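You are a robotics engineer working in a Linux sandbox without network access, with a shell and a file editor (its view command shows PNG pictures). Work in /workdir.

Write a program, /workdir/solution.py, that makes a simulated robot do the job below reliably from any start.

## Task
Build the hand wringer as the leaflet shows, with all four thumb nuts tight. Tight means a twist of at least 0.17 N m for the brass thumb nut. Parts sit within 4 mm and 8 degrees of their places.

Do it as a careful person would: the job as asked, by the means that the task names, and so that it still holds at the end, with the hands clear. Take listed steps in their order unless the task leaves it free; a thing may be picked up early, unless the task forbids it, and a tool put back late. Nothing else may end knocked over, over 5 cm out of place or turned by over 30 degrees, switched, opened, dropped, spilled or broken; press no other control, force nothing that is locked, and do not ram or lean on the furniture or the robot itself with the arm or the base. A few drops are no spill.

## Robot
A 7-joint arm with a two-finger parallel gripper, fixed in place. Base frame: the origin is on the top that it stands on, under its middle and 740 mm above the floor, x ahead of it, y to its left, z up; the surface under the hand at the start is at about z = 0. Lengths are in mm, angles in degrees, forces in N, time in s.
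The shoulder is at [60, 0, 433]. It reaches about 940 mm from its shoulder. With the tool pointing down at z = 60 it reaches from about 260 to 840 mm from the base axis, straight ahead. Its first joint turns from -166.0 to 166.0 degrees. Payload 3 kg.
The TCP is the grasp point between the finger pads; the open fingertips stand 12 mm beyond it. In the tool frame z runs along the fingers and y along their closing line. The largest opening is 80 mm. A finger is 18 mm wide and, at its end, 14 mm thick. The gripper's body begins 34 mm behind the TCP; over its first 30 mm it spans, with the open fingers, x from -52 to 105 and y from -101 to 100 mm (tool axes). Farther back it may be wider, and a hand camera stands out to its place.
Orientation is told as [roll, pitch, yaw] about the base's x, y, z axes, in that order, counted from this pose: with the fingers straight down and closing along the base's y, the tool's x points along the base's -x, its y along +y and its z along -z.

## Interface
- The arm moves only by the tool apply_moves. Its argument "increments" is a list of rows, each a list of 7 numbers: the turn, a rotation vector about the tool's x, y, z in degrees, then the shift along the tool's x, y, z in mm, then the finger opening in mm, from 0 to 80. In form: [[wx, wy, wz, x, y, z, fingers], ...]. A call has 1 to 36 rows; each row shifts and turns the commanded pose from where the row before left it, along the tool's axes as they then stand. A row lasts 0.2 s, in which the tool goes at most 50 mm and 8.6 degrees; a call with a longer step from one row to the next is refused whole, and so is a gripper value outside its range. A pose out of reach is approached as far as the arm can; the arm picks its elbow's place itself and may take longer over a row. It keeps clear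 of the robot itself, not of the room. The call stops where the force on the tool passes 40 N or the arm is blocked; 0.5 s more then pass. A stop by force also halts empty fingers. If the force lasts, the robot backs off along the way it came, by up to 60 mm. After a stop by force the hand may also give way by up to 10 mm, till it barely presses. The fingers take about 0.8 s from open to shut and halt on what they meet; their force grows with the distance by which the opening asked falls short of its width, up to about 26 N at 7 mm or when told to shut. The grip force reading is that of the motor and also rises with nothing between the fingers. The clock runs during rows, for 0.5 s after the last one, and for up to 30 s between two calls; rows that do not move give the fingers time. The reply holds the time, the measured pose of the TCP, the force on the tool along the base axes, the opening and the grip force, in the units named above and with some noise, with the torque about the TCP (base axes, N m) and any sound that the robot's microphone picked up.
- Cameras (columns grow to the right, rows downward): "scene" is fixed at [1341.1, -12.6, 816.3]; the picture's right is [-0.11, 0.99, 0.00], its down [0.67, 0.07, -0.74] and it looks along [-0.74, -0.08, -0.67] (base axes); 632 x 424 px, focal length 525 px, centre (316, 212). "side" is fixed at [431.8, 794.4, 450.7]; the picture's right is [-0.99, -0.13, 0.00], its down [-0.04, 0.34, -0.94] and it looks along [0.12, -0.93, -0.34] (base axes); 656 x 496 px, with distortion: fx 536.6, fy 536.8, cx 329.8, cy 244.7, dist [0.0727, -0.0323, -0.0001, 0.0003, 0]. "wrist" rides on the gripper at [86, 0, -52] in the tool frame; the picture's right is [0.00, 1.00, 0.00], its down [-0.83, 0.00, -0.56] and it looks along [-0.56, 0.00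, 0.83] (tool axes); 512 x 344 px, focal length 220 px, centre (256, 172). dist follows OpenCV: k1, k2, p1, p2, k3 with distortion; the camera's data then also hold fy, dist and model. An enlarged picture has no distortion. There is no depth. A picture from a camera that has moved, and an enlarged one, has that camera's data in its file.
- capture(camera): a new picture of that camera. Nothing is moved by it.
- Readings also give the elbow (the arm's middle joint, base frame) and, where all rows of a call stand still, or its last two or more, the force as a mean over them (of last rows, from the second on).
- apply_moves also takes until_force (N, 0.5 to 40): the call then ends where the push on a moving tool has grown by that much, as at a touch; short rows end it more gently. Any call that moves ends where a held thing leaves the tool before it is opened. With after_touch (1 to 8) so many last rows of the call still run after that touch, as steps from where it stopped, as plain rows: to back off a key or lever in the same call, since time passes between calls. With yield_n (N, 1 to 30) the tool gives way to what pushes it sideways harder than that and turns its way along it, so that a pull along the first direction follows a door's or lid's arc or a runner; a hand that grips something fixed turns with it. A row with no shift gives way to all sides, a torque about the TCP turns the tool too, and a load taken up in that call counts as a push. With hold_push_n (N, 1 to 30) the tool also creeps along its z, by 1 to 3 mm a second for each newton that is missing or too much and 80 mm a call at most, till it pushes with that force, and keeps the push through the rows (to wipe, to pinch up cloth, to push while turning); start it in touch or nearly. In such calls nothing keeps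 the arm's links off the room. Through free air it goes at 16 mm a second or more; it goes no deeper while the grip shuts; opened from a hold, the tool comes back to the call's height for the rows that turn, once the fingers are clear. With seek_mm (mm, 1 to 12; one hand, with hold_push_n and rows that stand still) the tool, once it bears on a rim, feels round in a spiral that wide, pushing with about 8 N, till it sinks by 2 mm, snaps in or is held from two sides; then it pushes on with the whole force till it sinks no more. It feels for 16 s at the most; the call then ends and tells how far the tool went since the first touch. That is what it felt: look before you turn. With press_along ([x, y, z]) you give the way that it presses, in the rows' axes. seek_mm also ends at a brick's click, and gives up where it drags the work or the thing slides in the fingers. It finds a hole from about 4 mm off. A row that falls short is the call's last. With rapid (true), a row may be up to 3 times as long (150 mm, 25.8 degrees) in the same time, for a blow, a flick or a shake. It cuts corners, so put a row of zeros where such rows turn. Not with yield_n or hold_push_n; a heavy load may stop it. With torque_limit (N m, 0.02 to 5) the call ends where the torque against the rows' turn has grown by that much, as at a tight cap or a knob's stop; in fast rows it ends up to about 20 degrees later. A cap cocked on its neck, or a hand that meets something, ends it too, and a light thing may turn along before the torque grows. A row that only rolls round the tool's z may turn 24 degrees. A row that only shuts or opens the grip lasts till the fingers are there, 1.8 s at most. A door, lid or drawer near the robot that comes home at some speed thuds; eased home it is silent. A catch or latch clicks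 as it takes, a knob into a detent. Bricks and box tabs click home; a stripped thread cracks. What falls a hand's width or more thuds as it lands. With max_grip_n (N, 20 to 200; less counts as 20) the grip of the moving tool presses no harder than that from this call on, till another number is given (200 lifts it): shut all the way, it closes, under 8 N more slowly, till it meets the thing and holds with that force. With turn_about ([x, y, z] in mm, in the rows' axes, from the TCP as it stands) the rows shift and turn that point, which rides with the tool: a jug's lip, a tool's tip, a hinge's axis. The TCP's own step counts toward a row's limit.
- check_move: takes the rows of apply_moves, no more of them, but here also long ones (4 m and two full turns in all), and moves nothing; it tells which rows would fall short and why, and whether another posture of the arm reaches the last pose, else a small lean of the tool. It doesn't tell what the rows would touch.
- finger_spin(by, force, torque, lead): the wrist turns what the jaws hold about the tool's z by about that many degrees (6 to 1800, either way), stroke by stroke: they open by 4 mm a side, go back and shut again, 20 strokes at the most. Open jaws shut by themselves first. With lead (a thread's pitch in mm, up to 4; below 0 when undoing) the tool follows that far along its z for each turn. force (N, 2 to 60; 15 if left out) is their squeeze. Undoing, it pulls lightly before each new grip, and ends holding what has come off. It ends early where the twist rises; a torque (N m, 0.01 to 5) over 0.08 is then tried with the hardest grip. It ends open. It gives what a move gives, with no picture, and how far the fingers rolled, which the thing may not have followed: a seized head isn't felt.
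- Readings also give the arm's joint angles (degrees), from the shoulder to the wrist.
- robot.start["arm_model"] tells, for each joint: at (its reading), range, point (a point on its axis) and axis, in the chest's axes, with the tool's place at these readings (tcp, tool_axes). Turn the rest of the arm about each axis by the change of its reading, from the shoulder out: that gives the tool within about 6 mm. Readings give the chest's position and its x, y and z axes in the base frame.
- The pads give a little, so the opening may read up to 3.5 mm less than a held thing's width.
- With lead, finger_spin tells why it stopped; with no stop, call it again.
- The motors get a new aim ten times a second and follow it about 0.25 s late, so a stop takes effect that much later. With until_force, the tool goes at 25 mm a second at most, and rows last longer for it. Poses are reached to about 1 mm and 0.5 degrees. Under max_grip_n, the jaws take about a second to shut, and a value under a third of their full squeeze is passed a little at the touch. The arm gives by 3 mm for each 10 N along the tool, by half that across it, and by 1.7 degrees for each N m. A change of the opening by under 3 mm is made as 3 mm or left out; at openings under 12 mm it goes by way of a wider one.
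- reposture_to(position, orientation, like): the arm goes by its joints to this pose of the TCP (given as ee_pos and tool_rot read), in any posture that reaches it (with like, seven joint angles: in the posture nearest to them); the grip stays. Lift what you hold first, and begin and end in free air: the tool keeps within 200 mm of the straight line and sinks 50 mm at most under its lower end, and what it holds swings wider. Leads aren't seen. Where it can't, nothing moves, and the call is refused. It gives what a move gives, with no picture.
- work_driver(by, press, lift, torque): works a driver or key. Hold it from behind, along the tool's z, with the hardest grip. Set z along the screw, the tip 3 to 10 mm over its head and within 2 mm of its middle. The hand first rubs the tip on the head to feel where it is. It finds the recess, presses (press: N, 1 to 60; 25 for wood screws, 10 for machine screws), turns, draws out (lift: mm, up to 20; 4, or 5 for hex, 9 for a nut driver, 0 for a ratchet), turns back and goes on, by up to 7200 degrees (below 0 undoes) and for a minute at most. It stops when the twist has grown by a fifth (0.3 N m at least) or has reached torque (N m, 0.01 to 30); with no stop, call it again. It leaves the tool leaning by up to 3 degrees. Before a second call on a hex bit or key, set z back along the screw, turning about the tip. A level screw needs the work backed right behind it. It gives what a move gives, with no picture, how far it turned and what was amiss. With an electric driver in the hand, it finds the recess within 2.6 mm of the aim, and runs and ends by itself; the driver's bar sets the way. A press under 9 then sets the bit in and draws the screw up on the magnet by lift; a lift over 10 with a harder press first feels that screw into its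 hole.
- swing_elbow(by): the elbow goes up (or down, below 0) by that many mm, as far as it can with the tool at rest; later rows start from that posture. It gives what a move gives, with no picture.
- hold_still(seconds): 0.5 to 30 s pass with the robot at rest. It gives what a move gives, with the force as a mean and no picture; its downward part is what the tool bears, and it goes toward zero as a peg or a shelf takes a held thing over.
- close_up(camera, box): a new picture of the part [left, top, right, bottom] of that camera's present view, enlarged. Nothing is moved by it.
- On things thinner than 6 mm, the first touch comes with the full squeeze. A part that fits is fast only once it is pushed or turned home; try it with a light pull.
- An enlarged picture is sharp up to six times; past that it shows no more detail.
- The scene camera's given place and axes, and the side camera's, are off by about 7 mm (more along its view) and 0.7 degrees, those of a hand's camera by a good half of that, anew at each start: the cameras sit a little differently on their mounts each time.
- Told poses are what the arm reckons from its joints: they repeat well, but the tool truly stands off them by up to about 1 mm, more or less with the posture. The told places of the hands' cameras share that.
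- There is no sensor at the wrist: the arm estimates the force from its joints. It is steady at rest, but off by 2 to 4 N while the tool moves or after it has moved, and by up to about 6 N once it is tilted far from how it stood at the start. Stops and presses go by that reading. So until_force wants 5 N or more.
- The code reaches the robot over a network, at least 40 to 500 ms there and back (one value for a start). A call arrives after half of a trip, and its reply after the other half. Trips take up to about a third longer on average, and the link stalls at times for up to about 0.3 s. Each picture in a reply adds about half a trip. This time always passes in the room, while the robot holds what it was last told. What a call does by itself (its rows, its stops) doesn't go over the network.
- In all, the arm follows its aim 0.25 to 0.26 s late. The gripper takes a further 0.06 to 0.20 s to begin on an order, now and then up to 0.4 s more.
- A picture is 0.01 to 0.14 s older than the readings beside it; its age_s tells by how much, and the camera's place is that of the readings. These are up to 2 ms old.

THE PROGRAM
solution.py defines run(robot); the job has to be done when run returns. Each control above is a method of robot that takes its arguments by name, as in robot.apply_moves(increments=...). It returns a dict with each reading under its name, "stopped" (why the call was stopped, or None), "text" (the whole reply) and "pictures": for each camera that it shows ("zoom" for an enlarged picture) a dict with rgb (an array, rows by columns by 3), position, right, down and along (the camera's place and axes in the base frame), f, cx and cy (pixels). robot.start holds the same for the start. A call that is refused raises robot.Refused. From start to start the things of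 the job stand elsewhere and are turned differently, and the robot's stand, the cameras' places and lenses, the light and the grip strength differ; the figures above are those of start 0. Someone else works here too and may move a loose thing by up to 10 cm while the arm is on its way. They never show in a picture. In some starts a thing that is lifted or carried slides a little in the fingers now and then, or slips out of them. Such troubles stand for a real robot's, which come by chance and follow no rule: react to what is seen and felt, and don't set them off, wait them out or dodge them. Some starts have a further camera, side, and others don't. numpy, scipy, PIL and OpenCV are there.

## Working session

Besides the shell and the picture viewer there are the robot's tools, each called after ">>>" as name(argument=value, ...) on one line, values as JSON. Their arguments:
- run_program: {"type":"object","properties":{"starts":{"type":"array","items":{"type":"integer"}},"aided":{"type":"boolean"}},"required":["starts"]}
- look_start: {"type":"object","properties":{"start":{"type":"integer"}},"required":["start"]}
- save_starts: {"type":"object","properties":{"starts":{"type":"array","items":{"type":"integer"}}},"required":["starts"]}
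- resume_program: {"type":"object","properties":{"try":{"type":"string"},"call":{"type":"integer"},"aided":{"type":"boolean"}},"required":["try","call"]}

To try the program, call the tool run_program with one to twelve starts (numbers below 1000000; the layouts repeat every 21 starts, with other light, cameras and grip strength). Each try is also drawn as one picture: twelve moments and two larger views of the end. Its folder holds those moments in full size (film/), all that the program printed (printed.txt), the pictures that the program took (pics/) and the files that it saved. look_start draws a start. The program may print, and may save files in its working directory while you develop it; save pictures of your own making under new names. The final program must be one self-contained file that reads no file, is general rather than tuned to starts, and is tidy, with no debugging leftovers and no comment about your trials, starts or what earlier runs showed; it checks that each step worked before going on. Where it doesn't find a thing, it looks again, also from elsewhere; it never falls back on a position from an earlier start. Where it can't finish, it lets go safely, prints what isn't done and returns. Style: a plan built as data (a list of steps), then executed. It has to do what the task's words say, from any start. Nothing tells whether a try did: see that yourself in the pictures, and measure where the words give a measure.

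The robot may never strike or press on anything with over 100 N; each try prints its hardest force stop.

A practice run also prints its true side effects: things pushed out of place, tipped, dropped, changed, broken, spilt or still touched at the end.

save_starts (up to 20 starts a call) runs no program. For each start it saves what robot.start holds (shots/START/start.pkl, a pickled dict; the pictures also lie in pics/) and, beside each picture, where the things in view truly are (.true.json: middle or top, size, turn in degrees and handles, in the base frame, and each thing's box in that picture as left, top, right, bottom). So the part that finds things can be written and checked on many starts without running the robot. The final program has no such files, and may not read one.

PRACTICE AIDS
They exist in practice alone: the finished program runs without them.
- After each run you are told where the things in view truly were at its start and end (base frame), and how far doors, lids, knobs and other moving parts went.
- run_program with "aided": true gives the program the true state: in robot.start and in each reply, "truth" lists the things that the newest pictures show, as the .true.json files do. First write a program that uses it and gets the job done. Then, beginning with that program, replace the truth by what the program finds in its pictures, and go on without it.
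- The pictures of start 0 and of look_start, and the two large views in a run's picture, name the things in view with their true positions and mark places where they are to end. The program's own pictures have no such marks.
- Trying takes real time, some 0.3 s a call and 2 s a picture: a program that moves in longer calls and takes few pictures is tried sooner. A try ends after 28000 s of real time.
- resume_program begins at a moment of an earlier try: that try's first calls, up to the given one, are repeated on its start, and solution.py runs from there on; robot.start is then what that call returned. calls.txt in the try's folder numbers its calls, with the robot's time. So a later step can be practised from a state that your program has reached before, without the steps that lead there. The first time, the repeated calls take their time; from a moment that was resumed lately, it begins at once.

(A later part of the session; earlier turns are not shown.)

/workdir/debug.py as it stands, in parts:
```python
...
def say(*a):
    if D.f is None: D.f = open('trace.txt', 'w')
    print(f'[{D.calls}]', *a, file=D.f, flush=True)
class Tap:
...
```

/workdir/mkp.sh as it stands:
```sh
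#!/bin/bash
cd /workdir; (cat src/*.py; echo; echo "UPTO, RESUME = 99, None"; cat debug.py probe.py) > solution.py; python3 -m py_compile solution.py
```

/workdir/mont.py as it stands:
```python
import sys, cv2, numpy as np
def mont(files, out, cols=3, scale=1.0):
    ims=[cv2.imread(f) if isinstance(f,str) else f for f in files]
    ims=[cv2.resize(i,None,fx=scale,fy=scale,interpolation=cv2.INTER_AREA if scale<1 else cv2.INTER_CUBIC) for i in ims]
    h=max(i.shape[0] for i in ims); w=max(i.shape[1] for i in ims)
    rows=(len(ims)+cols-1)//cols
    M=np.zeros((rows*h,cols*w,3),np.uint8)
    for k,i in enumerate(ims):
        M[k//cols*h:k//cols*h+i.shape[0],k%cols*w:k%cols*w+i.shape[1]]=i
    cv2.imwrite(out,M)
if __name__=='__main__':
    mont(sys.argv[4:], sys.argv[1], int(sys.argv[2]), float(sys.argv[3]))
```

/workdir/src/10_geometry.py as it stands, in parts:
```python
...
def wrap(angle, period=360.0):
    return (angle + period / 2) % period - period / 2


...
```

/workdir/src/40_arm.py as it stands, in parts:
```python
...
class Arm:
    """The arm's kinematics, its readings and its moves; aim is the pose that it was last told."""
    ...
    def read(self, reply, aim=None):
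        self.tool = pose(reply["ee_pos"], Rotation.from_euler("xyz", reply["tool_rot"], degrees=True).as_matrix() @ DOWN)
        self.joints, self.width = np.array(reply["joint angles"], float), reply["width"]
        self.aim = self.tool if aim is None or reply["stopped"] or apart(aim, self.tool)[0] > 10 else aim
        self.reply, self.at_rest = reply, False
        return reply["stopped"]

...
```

```bash
cd /workdir; for s in 1 5 6; do echo == $s; grep -B9 -A3 'slipped out' runs/032_start$s/trace.txt | cut -c1-200; done; for s in 0 2 3 4 19; do echo == $s; grep -E 'finger_spin|inspect thumb' runs/032_start$s/trace.txt | sed -E 's/ +/ /g; s/\[[-0-9. ]+\] \[[-0-9. ]+\] F//' | cut -c1-170 | grep -v inspect; done
```

```text
== 1
[66]    apply_moves 6 25 t106 [133.  320.2  49.3] [ 0.  20.  97.3] F [-0.2 -1.9  1.6] w 55.1 g 40.8   
[67]    apply_moves 12  t110 [142.  358.1 215.2] [ 0.  20.  97.3] F [-1.5 -0.8  2.2] w 55.1 g 41.2   
[68]    reposture_to 0  t113 [524.5 204.3 214.9] [ 0.  20.1 -1.6] F [-1.2 -0.9 -0.4] w 55.1 g 41.0   
[69]    apply_moves 3  t114 [524.3 204.2 183.7] [ 0.1 20.1 -1.5] F [ 1.  -1.7  2.1] w 55.1 g 40.7   
[70]    apply_moves 5  t116 [526.1 278.7 183.6] [ 0.1 20.1 -1.5] F [ 0.6 -5.2  0.4] w 55.1 g 40.9   
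[72] fit 41 drip tray pic 36 score 0.63 at [526.82 278.77 164.67] yaw 178.8 d [-0.6   0.26  0.14] [ 0.15 -0.31  0.39] 0.0s
[72] fit 42 drip tray pic 36 score 0.65 at [526.93 278.48 165.87] yaw 178.5 d [-0.72  0.54  1.35] [0.4  0.64 0.15] 0.1s
[73] fit 43 frame pic 37 score 0.68 at [524.44 204.18  -0.29] yaw 178.4 d [-0.22  0.27 -0.29] [ 0.02  0.02 -0.01] 0.3s
[74]    apply_moves 8  t121 [523.4 204.9 180.2] [ 0.1 19.8 -2. ] F [-0.5 -3.3  1.7] w 31.2 g 0.0 stopped in row 8: the held thing left the tool  
[74] SETBACK the drip tray has slipped out of the jaws
[75]    apply_moves 6 15 t123 [523.3 204.6 204.6] [ 0.1 19.8 -2. ] F [ 0.6 -1.4 -0.4] w 0.0 g 31.7   
[76]    reposture_to 0  t125 [476.4 385.8 268.2] [ 0.1 20.  11.5] F [-1.1 -1.8  2. ] w 0.0 g 32.4   
[79] fit 44 drip tray pic 39 score 0.13 at [382.76 506.19   0.03] yaw -0.1 d [-37.62   2.33   0.03] [-0.    0.   -0.14] 1.0s
== 5
[88]    apply_moves 7  t118 [ 658.3 -165.6  131.7] [  0.   30.1 133.8] F [-1.2  1.9 -1.7] w 61.2 g 0.2   
[89]    apply_moves 1  t119 [ 658.7 -165.5  132. ] [  0.   30.1 133.8] F [-1.3  1.9 -1.2] w 68.1 g 0.1   
[90]    reposture_to 0  t122 [ 730.2 -238.7  141.7] [  0.   20.  -46.1] F [-1.6  0.4  0.6] w 68.1 g 0.1   
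[92] fit 50 drip tray pic 45 score 0.90 at [ 702.47 -210.33   10.19] yaw 133.9 d [-1.2  -0.01  0.19] [-0.   -0.01 -0.17] 0.1s
[93]    apply_moves 5  t125 [ 719.2 -227.9   96.2] [  0.  20. -46.] F [-1.9 -0.4  1.5] w 68.1 g 0.0   
[94]    apply_moves 15 10.0 t128 [ 702.4 -209.9   29.2] [  0.   20.1 -46. ] F [-2.3 -0.1 -0.4] w 68.1 g 0.0   
[95]    apply_moves 1  t130 [ 702.4 -210.    29.2] [  0.   20.1 -46. ] F [-2.6  0.1 -0.3] w 55.1 g 40.3   
[96]    apply_moves 7 25 t132 [ 702.7 -210.1   59.2] [  0.   20.1 -46. ] F [-1.1  0.4 -1.8] w 55.1 g 41.0   
[97]    apply_moves 11  t134 [ 702.5 -209.7  139.3] [  0.1  20.2 -46. ] F [-1.4  0.4 -1. ] w 0.0 g 10.8 stopped in row 6: the held thing left the tool  
[97] SETBACK the drip tray has slipped out of the jaws
[98]    apply_moves 6 15 t136 [ 702.8 -209.7  164.3] [  0.1  20.3 -46. ] F [-1.7  1.  -1.3] w 0.0 g 30.2   
[99]    reposture_to 0  t137 [ 681.5 -159.6  262.5] [  0.2  19.9 -45.6] F [-1.8 -0.2 -0.1] w 0.0 g 30.4   
[102] fit 51 drip tray pic 47 score 0.84 at [ 720.99 -193.86    0.54] yaw -47.1 d [ 1.22 -9.43  0.54] [  0.01   0.01 -47.13] 0.8s
== 6
[103]    apply_moves 1  t190 [524.2 -89.5 167.6] [  0.1  20.  -10.4] F [-0.5 -0.1  0.3] w 35.2 g 0.0   
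[104]    reposture_to 0  t194 [387.2  33.  215. ] [  0.   -0.1 -72.9] F [ 0.4 -0.5 -0.3] w 35.2 g 0.1   
[105]    apply_moves 12  t197 [387.4  32.7  79.1] [ -0.1  -0.1 -72.8] F [-0.1 -0.1  0.6] w 35.2 g 0.1   
[107] fit 44 lower block pic 39 score 0.83 at [386.81  32.04   0.46] yaw 17.2 d [-0.41 -0.74  0.46] [-0.07 -0.05  0.23] 0.1s
[108]    apply_moves 3  t200 [387.2  32.1  53.4] [ -0.1  -0.1 -72.8] F [ 0.2 -0.5  1. ] w 35.2 g 0.0   
[109]    apply_moves 8 10.0 t203 [387.2  32.2  13.9] [ -0.1  -0.1 -72.8] F [-0.5 -0.3  0.9] w 35.2 g 0.1   
[110]    apply_moves 1  t204 [387.2  32.1  14. ] [ -0.1  -0.1 -72.8] F [-0.6 -0.1  0.7] w 22.1 g 39.0   
[111]    apply_moves 6 25 t206 [387.8  32.3  43.1] [ -0.1  -0.1 -72.8] F [-0.3  0.  -1.2] w 22.1 g 38.7   
[112]    apply_moves 12  t208 [387.5  33.2 105.8] [  0.   -0.1 -72.8] F [ 0.   0.6 -0.4] w 0.0 g 29.2 stopped in row 5: the held thing left the tool  
[112] SETBACK the lower block has slipped out of the jaws
[113]    apply_moves 6 15 t210 [386.9  33.  131.1] [ -0.1  -0.1 -72.8] F [ 0.2  0.1 -0.6] w 0.0 g 29.1   
[114]    reposture_to 0  t212 [386.2 107.6 252.3] [  0.1  20.1 -74.5] F [ 0.1 -1.2 -0.3] w 0.0 g 28.5   
[117] fit 45 lower block pic 41 score 0.94 at [389.64  26.27   0.01] yaw 9.9 d [0.06 0.31 0.01] [-0.02  0.04  9.89] 0.4s
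== 0
[466] finger_spin 0 t790  [1.4 0.5 0.6] w 36.9 g 0.0 the twist at the wrist rose to the torque asked for fingers rolled: 290.0 strokes: 5 stopped 
[517] finger_spin 0 t972  [1.3 0.6 0.6] w 36.3 g 0.0 fingers rolled: 720.0 strokes: 7 
[540] finger_spin 0 t1108  [ 0.5 -0.4 0. ] w 36.9 g 0.0 the twist at the wrist rose to the torque asked for fingers rolled: 508.0 strokes: 7 stopped 
[591] finger_spin 0 t1300  [0.1 0.3 1.6] w 36.9 g 0.2 the twist at the wrist rose to the torque asked for fingers rolled: 642.0 strokes: 8 stopped 
[642] finger_spin 0 t1454  [1.2 0.1 1.4] w 35.8 g 0.1 the twist at the wrist rose to the torque asked for fingers rolled: 300.0 strokes: 5 stopped 
== 2
[438] finger_spin 0 t636  [-1. 2.1 -0.5] w 37.1 g 0.1 the twist at the wrist rose to the torque asked for fingers rolled: 11.0 strokes: 2 stopped: 
[488] finger_spin 0 t759  [-2.1 1.5 0.2] w 35.7 g 0.1 the twist at the wrist rose to the torque asked for fingers rolled: 30.0 strokes: 2 stopped: 
[538] finger_spin 0 t898  [-0.5 3.9 -0.1] w 36.7 g 0.1 the twist at the wrist rose to the torque asked for fingers rolled: 234.0 strokes: 4 stopped 
[589] finger_spin 0 t1075  [-2.3 1.8 0.1] w 36.7 g 0.1 fingers rolled: 720.0 strokes: 8 
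[613] finger_spin 0 t1174  [-1.4 1.8 0.8] w 37.1 g 0.0 the twist at the wrist rose to the torque asked for fingers rolled: 18.0 strokes: 2 stopped: 
== 3
[576] finger_spin 0 t1147  [-0.4 -0.3 -1. ] w 36.7 g 0.2 the twist at the wrist rose to the torque asked for fingers rolled: 252.0 strokes: 4 stopped 
[626] finger_spin 0 t1332  [ 0.8 -0.2 0.5] w 35.9 g 0.0 fingers rolled: 720.0 strokes: 7 
[649] finger_spin 0 t1490  [ 0. -0.7 -0.6] w 37.0 g 0.0 fingers rolled: 611.0 strokes: 8 
[672] finger_spin 0 t1629  [0. 0.4 1.2] w 36.2 g 0.1 fingers rolled: 720.0 strokes: 5 
[695] finger_spin 0 t1768  [ 0.3 -0.3 1. ] w 36.2 g 0.0 fingers rolled: 720.0 strokes: 5 
[718] finger_spin 0 t1922  [0.5 0. 1.1] w 36.7 g 0.0 the twist at the wrist rose to the torque asked for fingers rolled: 517.0 strokes: 8 stopped 
[769] finger_spin 0 t2086  [-0.1 -1.4 0.9] w 36.7 g 0.1 the twist at the wrist rose to the torque asked for fingers rolled: 291.0 strokes: 4 stopped 
[820] finger_spin 0 t2242  [-0.4 0.1 1.3] w 36.7 g 0.0 the twist at the wrist rose to the torque asked for fingers rolled: 89.0 strokes: 4 stopped: 
== 4
[465] finger_spin 0 t723  [-1.4 -3.4 0.5] w 35.9 g 0.1 the twist at the wrist rose to the torque asked for fingers rolled: 2.0 strokes: 2 stopped: 
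[515] finger_spin 0 t900  [-1. -0.5 1.5] w 35.6 g 0.1 fingers rolled: 720.0 strokes: 8 
[538] finger_spin 0 t1052  [-1.3 0. 0.5] w 37.0 g 0.2 fingers rolled: 598.0 strokes: 9 
[561] finger_spin 0 t1157  [-0.6 -2.3 1.8] w 36.7 g 0.0 the twist at the wrist rose to the torque asked for fingers rolled: 105.0 strokes: 4 stopped 
[613] finger_spin 0 t1310  [-1.2 -0.8 -0.3] w 35.9 g 0.1 the twist at the wrist rose to the torque asked for fingers rolled: 275.0 strokes: 5 stopped 
[664] finger_spin 0 t1480  [-2.7 -0.8 -0.2] w 36.3 g 0.1 the twist at the wrist rose to the torque asked for fingers rolled: 618.0 strokes: 6 stopped 
== 19
[459] finger_spin 0 t902  [ 0.2 0. -1.6] w 37.2 g 0.1 fingers rolled: 720.0 strokes: 7 
[482] finger_spin 0 t1017  [-0.5 -0.3 -2.4] w 36.9 g 0.1 the twist at the wrist rose to the torque asked for fingers rolled: 262.0 strokes: 4 stopped 
[533] finger_spin 0 t1193  [ 1.2 -2.1 -0.9] w 36.4 g 0.0 the twist at the wrist rose to the torque asked for fingers rolled: 300.0 strokes: 6 stopped 
[584] finger_spin 0 t1373  [ 0. -0.9 -0.6] w 36.6 g 0.1 the twist at the wrist rose to the torque asked for fingers rolled: 404.0 strokes: 6 stopped 
[635] finger_spin 0 t1568  [-0.3 -2.8 -0.4] w 36.4 g 0.0 fingers rolled: 650.0 strokes: 7 
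[658] finger_spin 0 t1702  [-1. 0.1 -0.5] w 36.4 g 0.0 fingers rolled: 720.0 strokes: 5 
[681] finger_spin 0 t1839  [-0.5 -1.2 -1. ] w 36.0 g 0.2 fingers rolled: 720.0 strokes: 5 
[704] finger_spin 0 t1984  [ 1.1 -1.9 0.7] w 36.4 g 0.0 fingers rolled: 720.0 strokes: 8 
[727] finger_spin 0 t2098  [ 0.6 -1.5 -0.2] w 36.0 g 0.2 the twist at the wrist rose to the torque asked for fingers rolled: 89.0 strokes: 4 stopped: 
```

```bash
cd /workdir; for s in 0 1 2 3 4 5 6 19; do echo -n "$s: "; grep -E ' w (22|23)\.[0-9] g' runs/032_start$s/trace.txt | head -1 | sed -E 's/.* w /w /'; grep -m1 -E ' w 55\.[0-9] g' runs/032_start$s/trace.txt | sed -E 's/.* w /w /'; done | paste - - ; tail -2 runs/031_start0/calls.txt; cat > probe.py <<'E'
def run(robot):
    tap = Tap(robot)
    a = Arm.__new__(Arm); a.robot = tap; a.opening = 34; a.read(tap.hold_still(seconds=0.5))
    def rows(r, **k): a.read(tap.apply_moves(increments=r, **k))
    def nut():
        r = tap.capture(camera='scene'); return [t['yaw'] for t in r['truth'] if 'nut' in t['name'] and t['centre'][2] > 50]
    for grip in (0, 34):
      for rate in (3, 8):
        rows([[0,0,0,0,0,0,34]]); d=-150-a.joints[6]; n=int(abs(d)/23)+1
        rows([[0,0,d/n,0,0,0,34]]*n)
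        res=[]
        for lim in (0.1,0.15,0.2,0.25,0.3,0.4):
            rows([[0,0,0,0,0,0,34]]); rows([[0,0,0,0,0,0,grip]]*3); y=a.reply['tool_rot'][2]
            rows([[0,0,rate,0,0,0,grip]]*int(40/rate), torque_limit=lim)
            res.append((lim, bool(a.reply['stopped']), round(wrap(y-a.reply['tool_rot'][2]))))
            if a.reply['stopped'] and lim==0.1: say('SHOW', a.reply['text'])
        say('SHOW', grip, rate, res, nut())
E
./mkp.sh
```

```text
0: w 22.2 g 26.0   	w 55.4 g 26.4   
1: w 55.1 g 40.6   	2: w 22.4 g 23.5   
w 55.8 g 24.5   	3: w 22.2 g 29.4   
w 55.3 g 29.1   	4: w 22.2 g 28.9   
w 55.4 g 29.1   	5: w 55.1 g 41.1   
6: w 22.1 g 39.0   	w 55.4 g 38.9   
19: w 23.3 g 0.1   	w 55.1 g 40.7   
526 901.0 s apply_moves
527 901.2 s capture
```

>>> resume_program(try="031_start0", call=527, aided=true)

```text
start 0: the program ran to its end; ended at 1022 s after 85 calls; force stops 0; side effects: none; picture: runs/033_start0/film.png
truly, at the start (base frame, mm): wringer frame middle [528.0, -207.0, 75.0], turned 136.0 degrees; drip tray middle [248.0, 60.0, 7.0], turned -115.0 degrees; crank roller middle [790.0, -441.0, 40.0], turned -113.0 degrees; top roller middle [735.0, -387.0, 40.0], turned -113.0 degrees; lower block middle [543.0, 64.0, 7.0], turned 124.0 degrees; upper block middle [551.0, -76.0, 11.0], turned 141.0 degrees; rubber buffer middle [460.0, 1.0, 8.0], turned 165.0 degrees; cheek yoke middle [404.0, -39.0, 5.0], turned -140.0 degrees; feed board middle [765.0, -137.0, 5.0], turned 134.0 degrees; lower block middle [498.0, 98.0, 7.0], turned 161.0 degrees; upper block middle [423.0, 21.0, 11.0], turned 136.0 degrees; rubber buffer middle [457.0, 137.0, 8.0], turned 136.0 degrees; cheek yoke middle [362.0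, -58.0, 5.0], turned -129.0 degrees; feed board middle [702.0, -166.0, 5.0], turned 137.0 degrees; brass thumb nut middle [345.0, -117.0, 7.0], turned 149.0 degrees; brass thumb nut middle [283.0, -34.0, 7.0], turned 125.0 degrees
truly, at the end (base frame, mm): wringer frame middle [528.0, -208.0, 75.0], turned 136.0 degrees; drip tray middle [528.0, -207.0, 17.0], turned 135.0 degrees; crank roller middle [507.0, -187.0, 46.0], turned 136.0 degrees; top roller middle [528.0, -207.0, 82.0], turned 136.0 degrees; lower block middle [608.0, -286.0, 27.0], turned 136.0 degrees; upper block middle [448.0, -129.0, 105.0], turned -44.0 degrees; rubber buffer middle [448.0, -129.0, 115.0], turned 166.0 degrees; cheek yoke middle [448.0, -129.0, 130.0], turned -45.0 degrees; feed board middle [765.0, -137.0, 5.0], turned 134.0 degrees; lower block middle [448.0, -129.0, 27.0], turned 136.0 degrees; upper block middle [608.0, -286.0, 105.0], turned 136.0 degrees; rubber buffer middle [608.0, -287.0, 115.0], turned 168.0 degrees; cheek yoke middle [609.0, -286.0, 130.0], turned -44.0 degrees; feed board middle [702.0, -166.0, 5.0], turned 137.0 degrees; brass thumb nut middle [345.0, -117.0, 7.0], turned 149.0 degrees; brass thumb nut middle [283.0, -34.0, 7.0], turned 125.0 degrees
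```

```bash
cd /workdir; grep -A12 -m1 SHOW runs/033_start0/trace.txt | cut -c1-300; grep SHOW runs/033_start0/trace.txt | cut -c1-300
```

```text
[6] SHOW t: 908.9
ee_pos: [625.9, -268.0, 153.0]
tool_rot: [0.1, 0.0, 115.2]
wrist_force: [0.4, 0.5, 0.9]
wrist_torque: [-0.13, 0.35, -0.15]
width: 22.8
gripper_force: 26.3
joint angles: [-45.0, 39.6, 20.0, 108.3, -22.1, 35.8, -126.3]
elbow: [264.9, -165.1, 627.0]
joints allow a turn about the tool's z of: [290.0, -100.0]
chest position: [0.1, 0.0, 433.1]
chest axes: [[1.0, 0.0, 0.0], [0.0, 1.0, 0.0], [0.0, 0.0, 1.0]]
stopped in row 2: the torque grew by the amount asked; the commanded pose is now the measured one
[6] SHOW t: 908.9
[22] SHOW 0 3 [(0.1, True, 0), (0.15, True, 0), (0.2, True, 0), (0.25, True, 28), (0.3, False, 39), (0.4, False, 38)] []
[27] SHOW t: 943.4
[43] SHOW 0 8 [(0.1, True, 7), (0.15, True, 1), (0.2, True, 2), (0.25, False, 40), (0.3, True, 18), (0.4, False, 40)] []
[48] SHOW t: 970.6
[64] SHOW 34 3 [(0.1, True, 14), (0.15, False, 39), (0.2, False, 39), (0.25, True, 16), (0.3, False, 39), (0.4, False, 39)] []
[85] SHOW 34 8 [(0.1, False, 40), (0.15, False, 40), (0.2, False, 40), (0.25, False, 40), (0.3, False, 40), (0.4, False, 40)] []
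```

```bash
cd /workdir; awk '/STEP 15/{p=1} p' runs/032_start0/trace.txt | head -34 | cut -c1-190; awk '/STEP 15/{p=1} p' runs/032_start3/trace.txt | grep ' fit ' | head -8 | cut -c1-190
```

```text
[648] STEP 15 feed board at (0, 54) real 2223
[649]    apply_moves 1  t1462 [ 437.  -120.4  215.4] [ 0.  20.1 68.6] F [ 0.2 -0.7  1.7] w 49.7 g 0.1   
[650]    reposture_to 0  t1464 [ 766.3 -136.2  135.2] [ -0.2   0.  -46. ] F [1.4 0.1 0.4] w 49.7 g 0.1   
[652] fit 188 feed board pic 155 score 0.92 at [ 767.14 -136.92    0.2 ] yaw -45.9 d [ 0.83 -0.22  0.2 ] [0.   0.03 0.09] 0.1s
[653]    apply_moves 5  t1468 [ 767.2 -136.5   86.9] [  0.1  -0.1 -46.1] F [ 0.7 -0.2  1.9] w 49.7 g 0.2   
[654]    apply_moves 15 10.0 t1471 [ 767.2 -136.7   15.7] [  0.1  -0.1 -46.1] F [ 1.4 -0.3  2.4] w 49.7 g 0.1   
[655]    apply_moves 1  t1473 [ 767.2 -136.8   15.7] [  0.1  -0.2 -46.1] F [ 1.  -0.2  3.5] w 37.3 g 25.8   
[656]    apply_moves 7 25 t1475 [ 766.6 -136.9   45.8] [  0.1  -0.1 -46.1] F [ 0.7 -0.6 -0.4] w 37.3 g 25.9   
[657]    apply_moves 12  t1478 [ 766.6 -136.5  214.7] [  0.   -0.1 -46. ] F [1.6 0.1 0.2] w 37.3 g 26.1   
[658]    reposture_to 0  t1480 [ 487.9 -247.6  215.2] [ 12.8   0.1 -44.3] F [ 1.3  0.2 -0.4] w 37.3 g 26.0   
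[659]    apply_moves 3  t1482 [ 488.7 -247.5  180.3] [ 12.9   0.1 -44.3] F [ 0.6 -0.1  1.1] w 37.3 g 25.7   
[661] fit 189 feed board pic 156 score 0.68 at [ 491.41 -244.45  164.2 ] yaw -44.3 d [0.43 0.1  0.06] [-0.07  0.1  -0.07] 0.0s
[661] fit 190 feed board pic 156 score 0.68 at [ 491.43 -244.5   164.21] yaw -44.3 d [0.48 0.09 0.08] [-0.12  0.12 -0.06] 0.1s
[662] fit 191 frame pic 157 score 0.55 at [ 530.14 -206.5     0.28] yaw 135.5 d [-0.9  -1.08  0.28] [-0.    0.    0.02] 0.4s
[663]    apply_moves 1  t1485 [ 489.3 -247.2  177.4] [ 12.9   0.1 -44.3] F [ 0.7 -0.2  1.7] w 37.3 g 25.7   
[664]    apply_moves 20 10.0 t1490 [ 489.3 -247.5   80.9] [ 13.    0.1 -44.3] F [1.4 0.6 1.8] w 37.3 g 26.1   
[666] fit 192 feed board pic 158 score 0.80 at [ 492.41 -244.31   65.72] yaw -44.2 d [-0.04  0.21  0.26] [0.08 0.12 0.17] 0.0s
[666] fit 193 feed board pic 158 score 0.80 at [ 492.38 -244.31   65.79] yaw -44.2 d [-0.07  0.21  0.34] [0.1  0.13 0.17] 0.2s
[667] fit 194 frame pic 159 score 0.15 at [ 528.03 -205.72   -0.  ] yaw 135.5 d [ 2.05  0.92 -0.  ] [-0.   -0.   -0.01] 0.3s
[668]    apply_moves 9  t1495 [ 489.  -247.2  215.2] [ 12.9   0.  -44.3] F [ 1.   0.3 -0.7] w 37.3 g 25.6   
[669]    reposture_to 0  t1497 [594.7 -14.9 318.1] [  0.   20.1 -23.9] F [ 1.1 -0.9  0.5] w 37.3 g 25.9   
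[671] fit 195 frame pic 160 score 0.71 at [ 528.96 -205.53   -0.03] yaw 135.3 d [ 1.52  0.14 -0.31] [ 0.01 -0.06 -0.14] 1.3s
[671] SETBACK the frame is no longer where it stood
[672]    apply_moves 5 15 t1501 [594.7 -15.3 342.8] [  0.   20.1 -23.9] F [1.2 0.  0.6] w 37.3 g 25.7   
[673]    reposture_to 0  t1503 [ 488.2 -246.6  214.4] [ 13.    0.3 -44.8] F [1.7 0.4 0.8] w 37.3 g 26.2   
[674]    apply_moves 3  t1505 [ 488.3 -245.9  179.7] [ 13.    0.2 -44.8] F [0.9 0.2 0.6] w 37.3 g 26.0   
[676] fit 196 feed board pic 161 score 0.82 at [ 491.28 -242.93  164.78] yaw -44.8 d [ 0.04 -0.19 -0.2 ] [-0.16 -0.08 -0.17] 0.0s
[676] fit 197 feed board pic 161 score 0.82 at [ 491.32 -242.94  164.68] yaw -44.8 d [ 0.08 -0.2  -0.3 ] [-0.28 -0.13 -0.16] 0.1s
[677] fit 198 frame pic 162 score 0.58 at [ 530.52 -206.27   -0.02] yaw 135.3 d [-1.62 -0.57 -0.02] [-0.  0.  0.] 0.3s
[678]    apply_moves 1  t1508 [ 489.4 -247.4  177.1] [ 13.4  -0.1 -44.8] F [1.1 0.2 0.8] w 37.3 g 25.7   
[679]    apply_moves 20 10.0 t1512 [ 489.6 -247.    80.5] [ 13.5  -0.1 -44.7] F [ 1.1 -0.3  0.4] w 37.3 g 26.5   
[681] fit 199 feed board pic 163 score 0.87 at [ 492.7  -243.81   65.27] yaw -44.6 d [-0.05  0.2   0.21] [0.07 0.11 0.16] 0.0s
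[681] fit 200 feed board pic 163 score 0.87 at [ 492.67 -243.8    65.34] yaw -44.6 d [-0.07  0.19  0.28] [0.1  0.12 0.16] 0.2s
[682] fit 201 frame pic 164 score 0.13 at [ 531.81 -207.71   -0.  ] yaw 135.4 d [-1.93  0.11 -0.  ] [0.   0.   0.02] 0.2s
[830] fit 226 feed board pic 184 score 0.93 at [560.   384.44   0.68] yaw 1.9 d [-0.36 -1.07  0.68] [ 0.   -0.03  0.04] 0.1s
[839] fit 227 feed board pic 185 score 0.83 at [467.09 111.26 165.08] yaw -4.5 d [-0.08  0.29  0.22] [ 0.03 -0.06 -0.15] 0.0s
[839] fit 228 feed board pic 185 score 0.84 at [467.04 111.24 165.18] yaw -4.5 d [-0.13  0.29  0.32] [ 0.04 -0.05 -0.16] 0.1s
[840] fit 229 frame pic 186 score 0.29 at [472.   164.74   0.33] yaw 175.6 d [-0.37 -0.27  0.33] [-0.01  0.   -0.08] 0.2s
[843] fit 230 frame pic 187 score 0.71 at [472.05 165.29   0.23] yaw 175.8 d [-0.38 -0.82 -0.15] [-0.   -0.04  0.09] 0.8s
[847] fit 231 feed board pic 188 score 0.86 at [467.9  111.93 164.79] yaw -4.2 d [0.02 0.01 0.05] [-0.06 -0.    0.01] 0.0s
[847] fit 232 feed board pic 188 score 0.87 at [467.92 111.92 164.8 ] yaw -4.2 d [ 0.05 -0.    0.06] [-0.1   0.    0.01] 0.1s
[848] fit 233 frame pic 189 score 0.31 at [477.   166.19   0.17] yaw 175.8 d [-4.87 -1.26  0.17] [0.   0.   0.01] 0.4s
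```

```bash
cd /workdir; R=runs/032_start0/fits; S=runs/032_start3/fits; python3 mont.py v/m.png 3 0.9 $R/191.jpg $R/192.jpg $R/194.jpg $R/195.jpg $S/227.jpg $S/229.jpg
```

```text
(no output)
```

View /workdir/v/m.png

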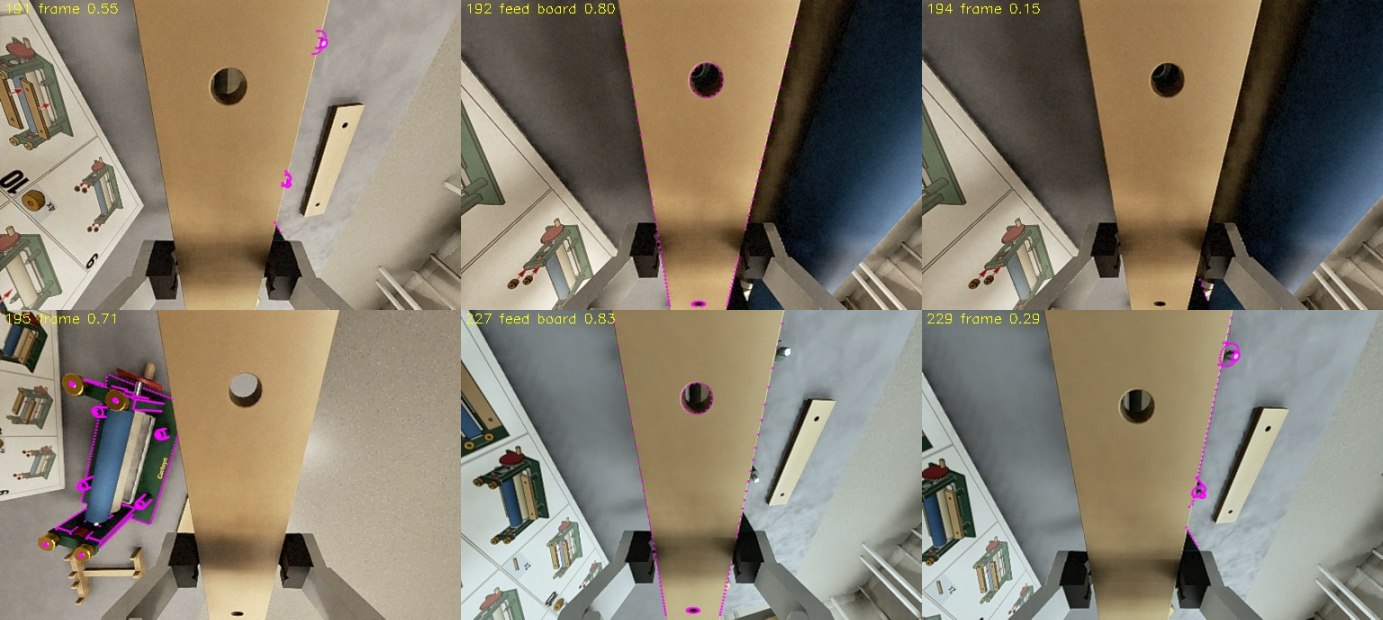

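```bash
cd /workdir; wc -l src/*.py; ls runs | tail -20
```

```text
  244 src/10_geometry.py
  237 src/20_parts.py
  223 src/30_vision.py
  264 src/40_arm.py
  243 src/50_eyes.py
  246 src/60_plan.py
  417 src/70_job.py
 1874 total
026_start0
027_start0
028_start1
028_start2
028_start3
028_start4
028_start5
028_start6
029_start0
030_start0
031_start0
032_start0
032_start1
032_start19
032_start2
032_start3
032_start4
032_start5
032_start6
033_start0
```

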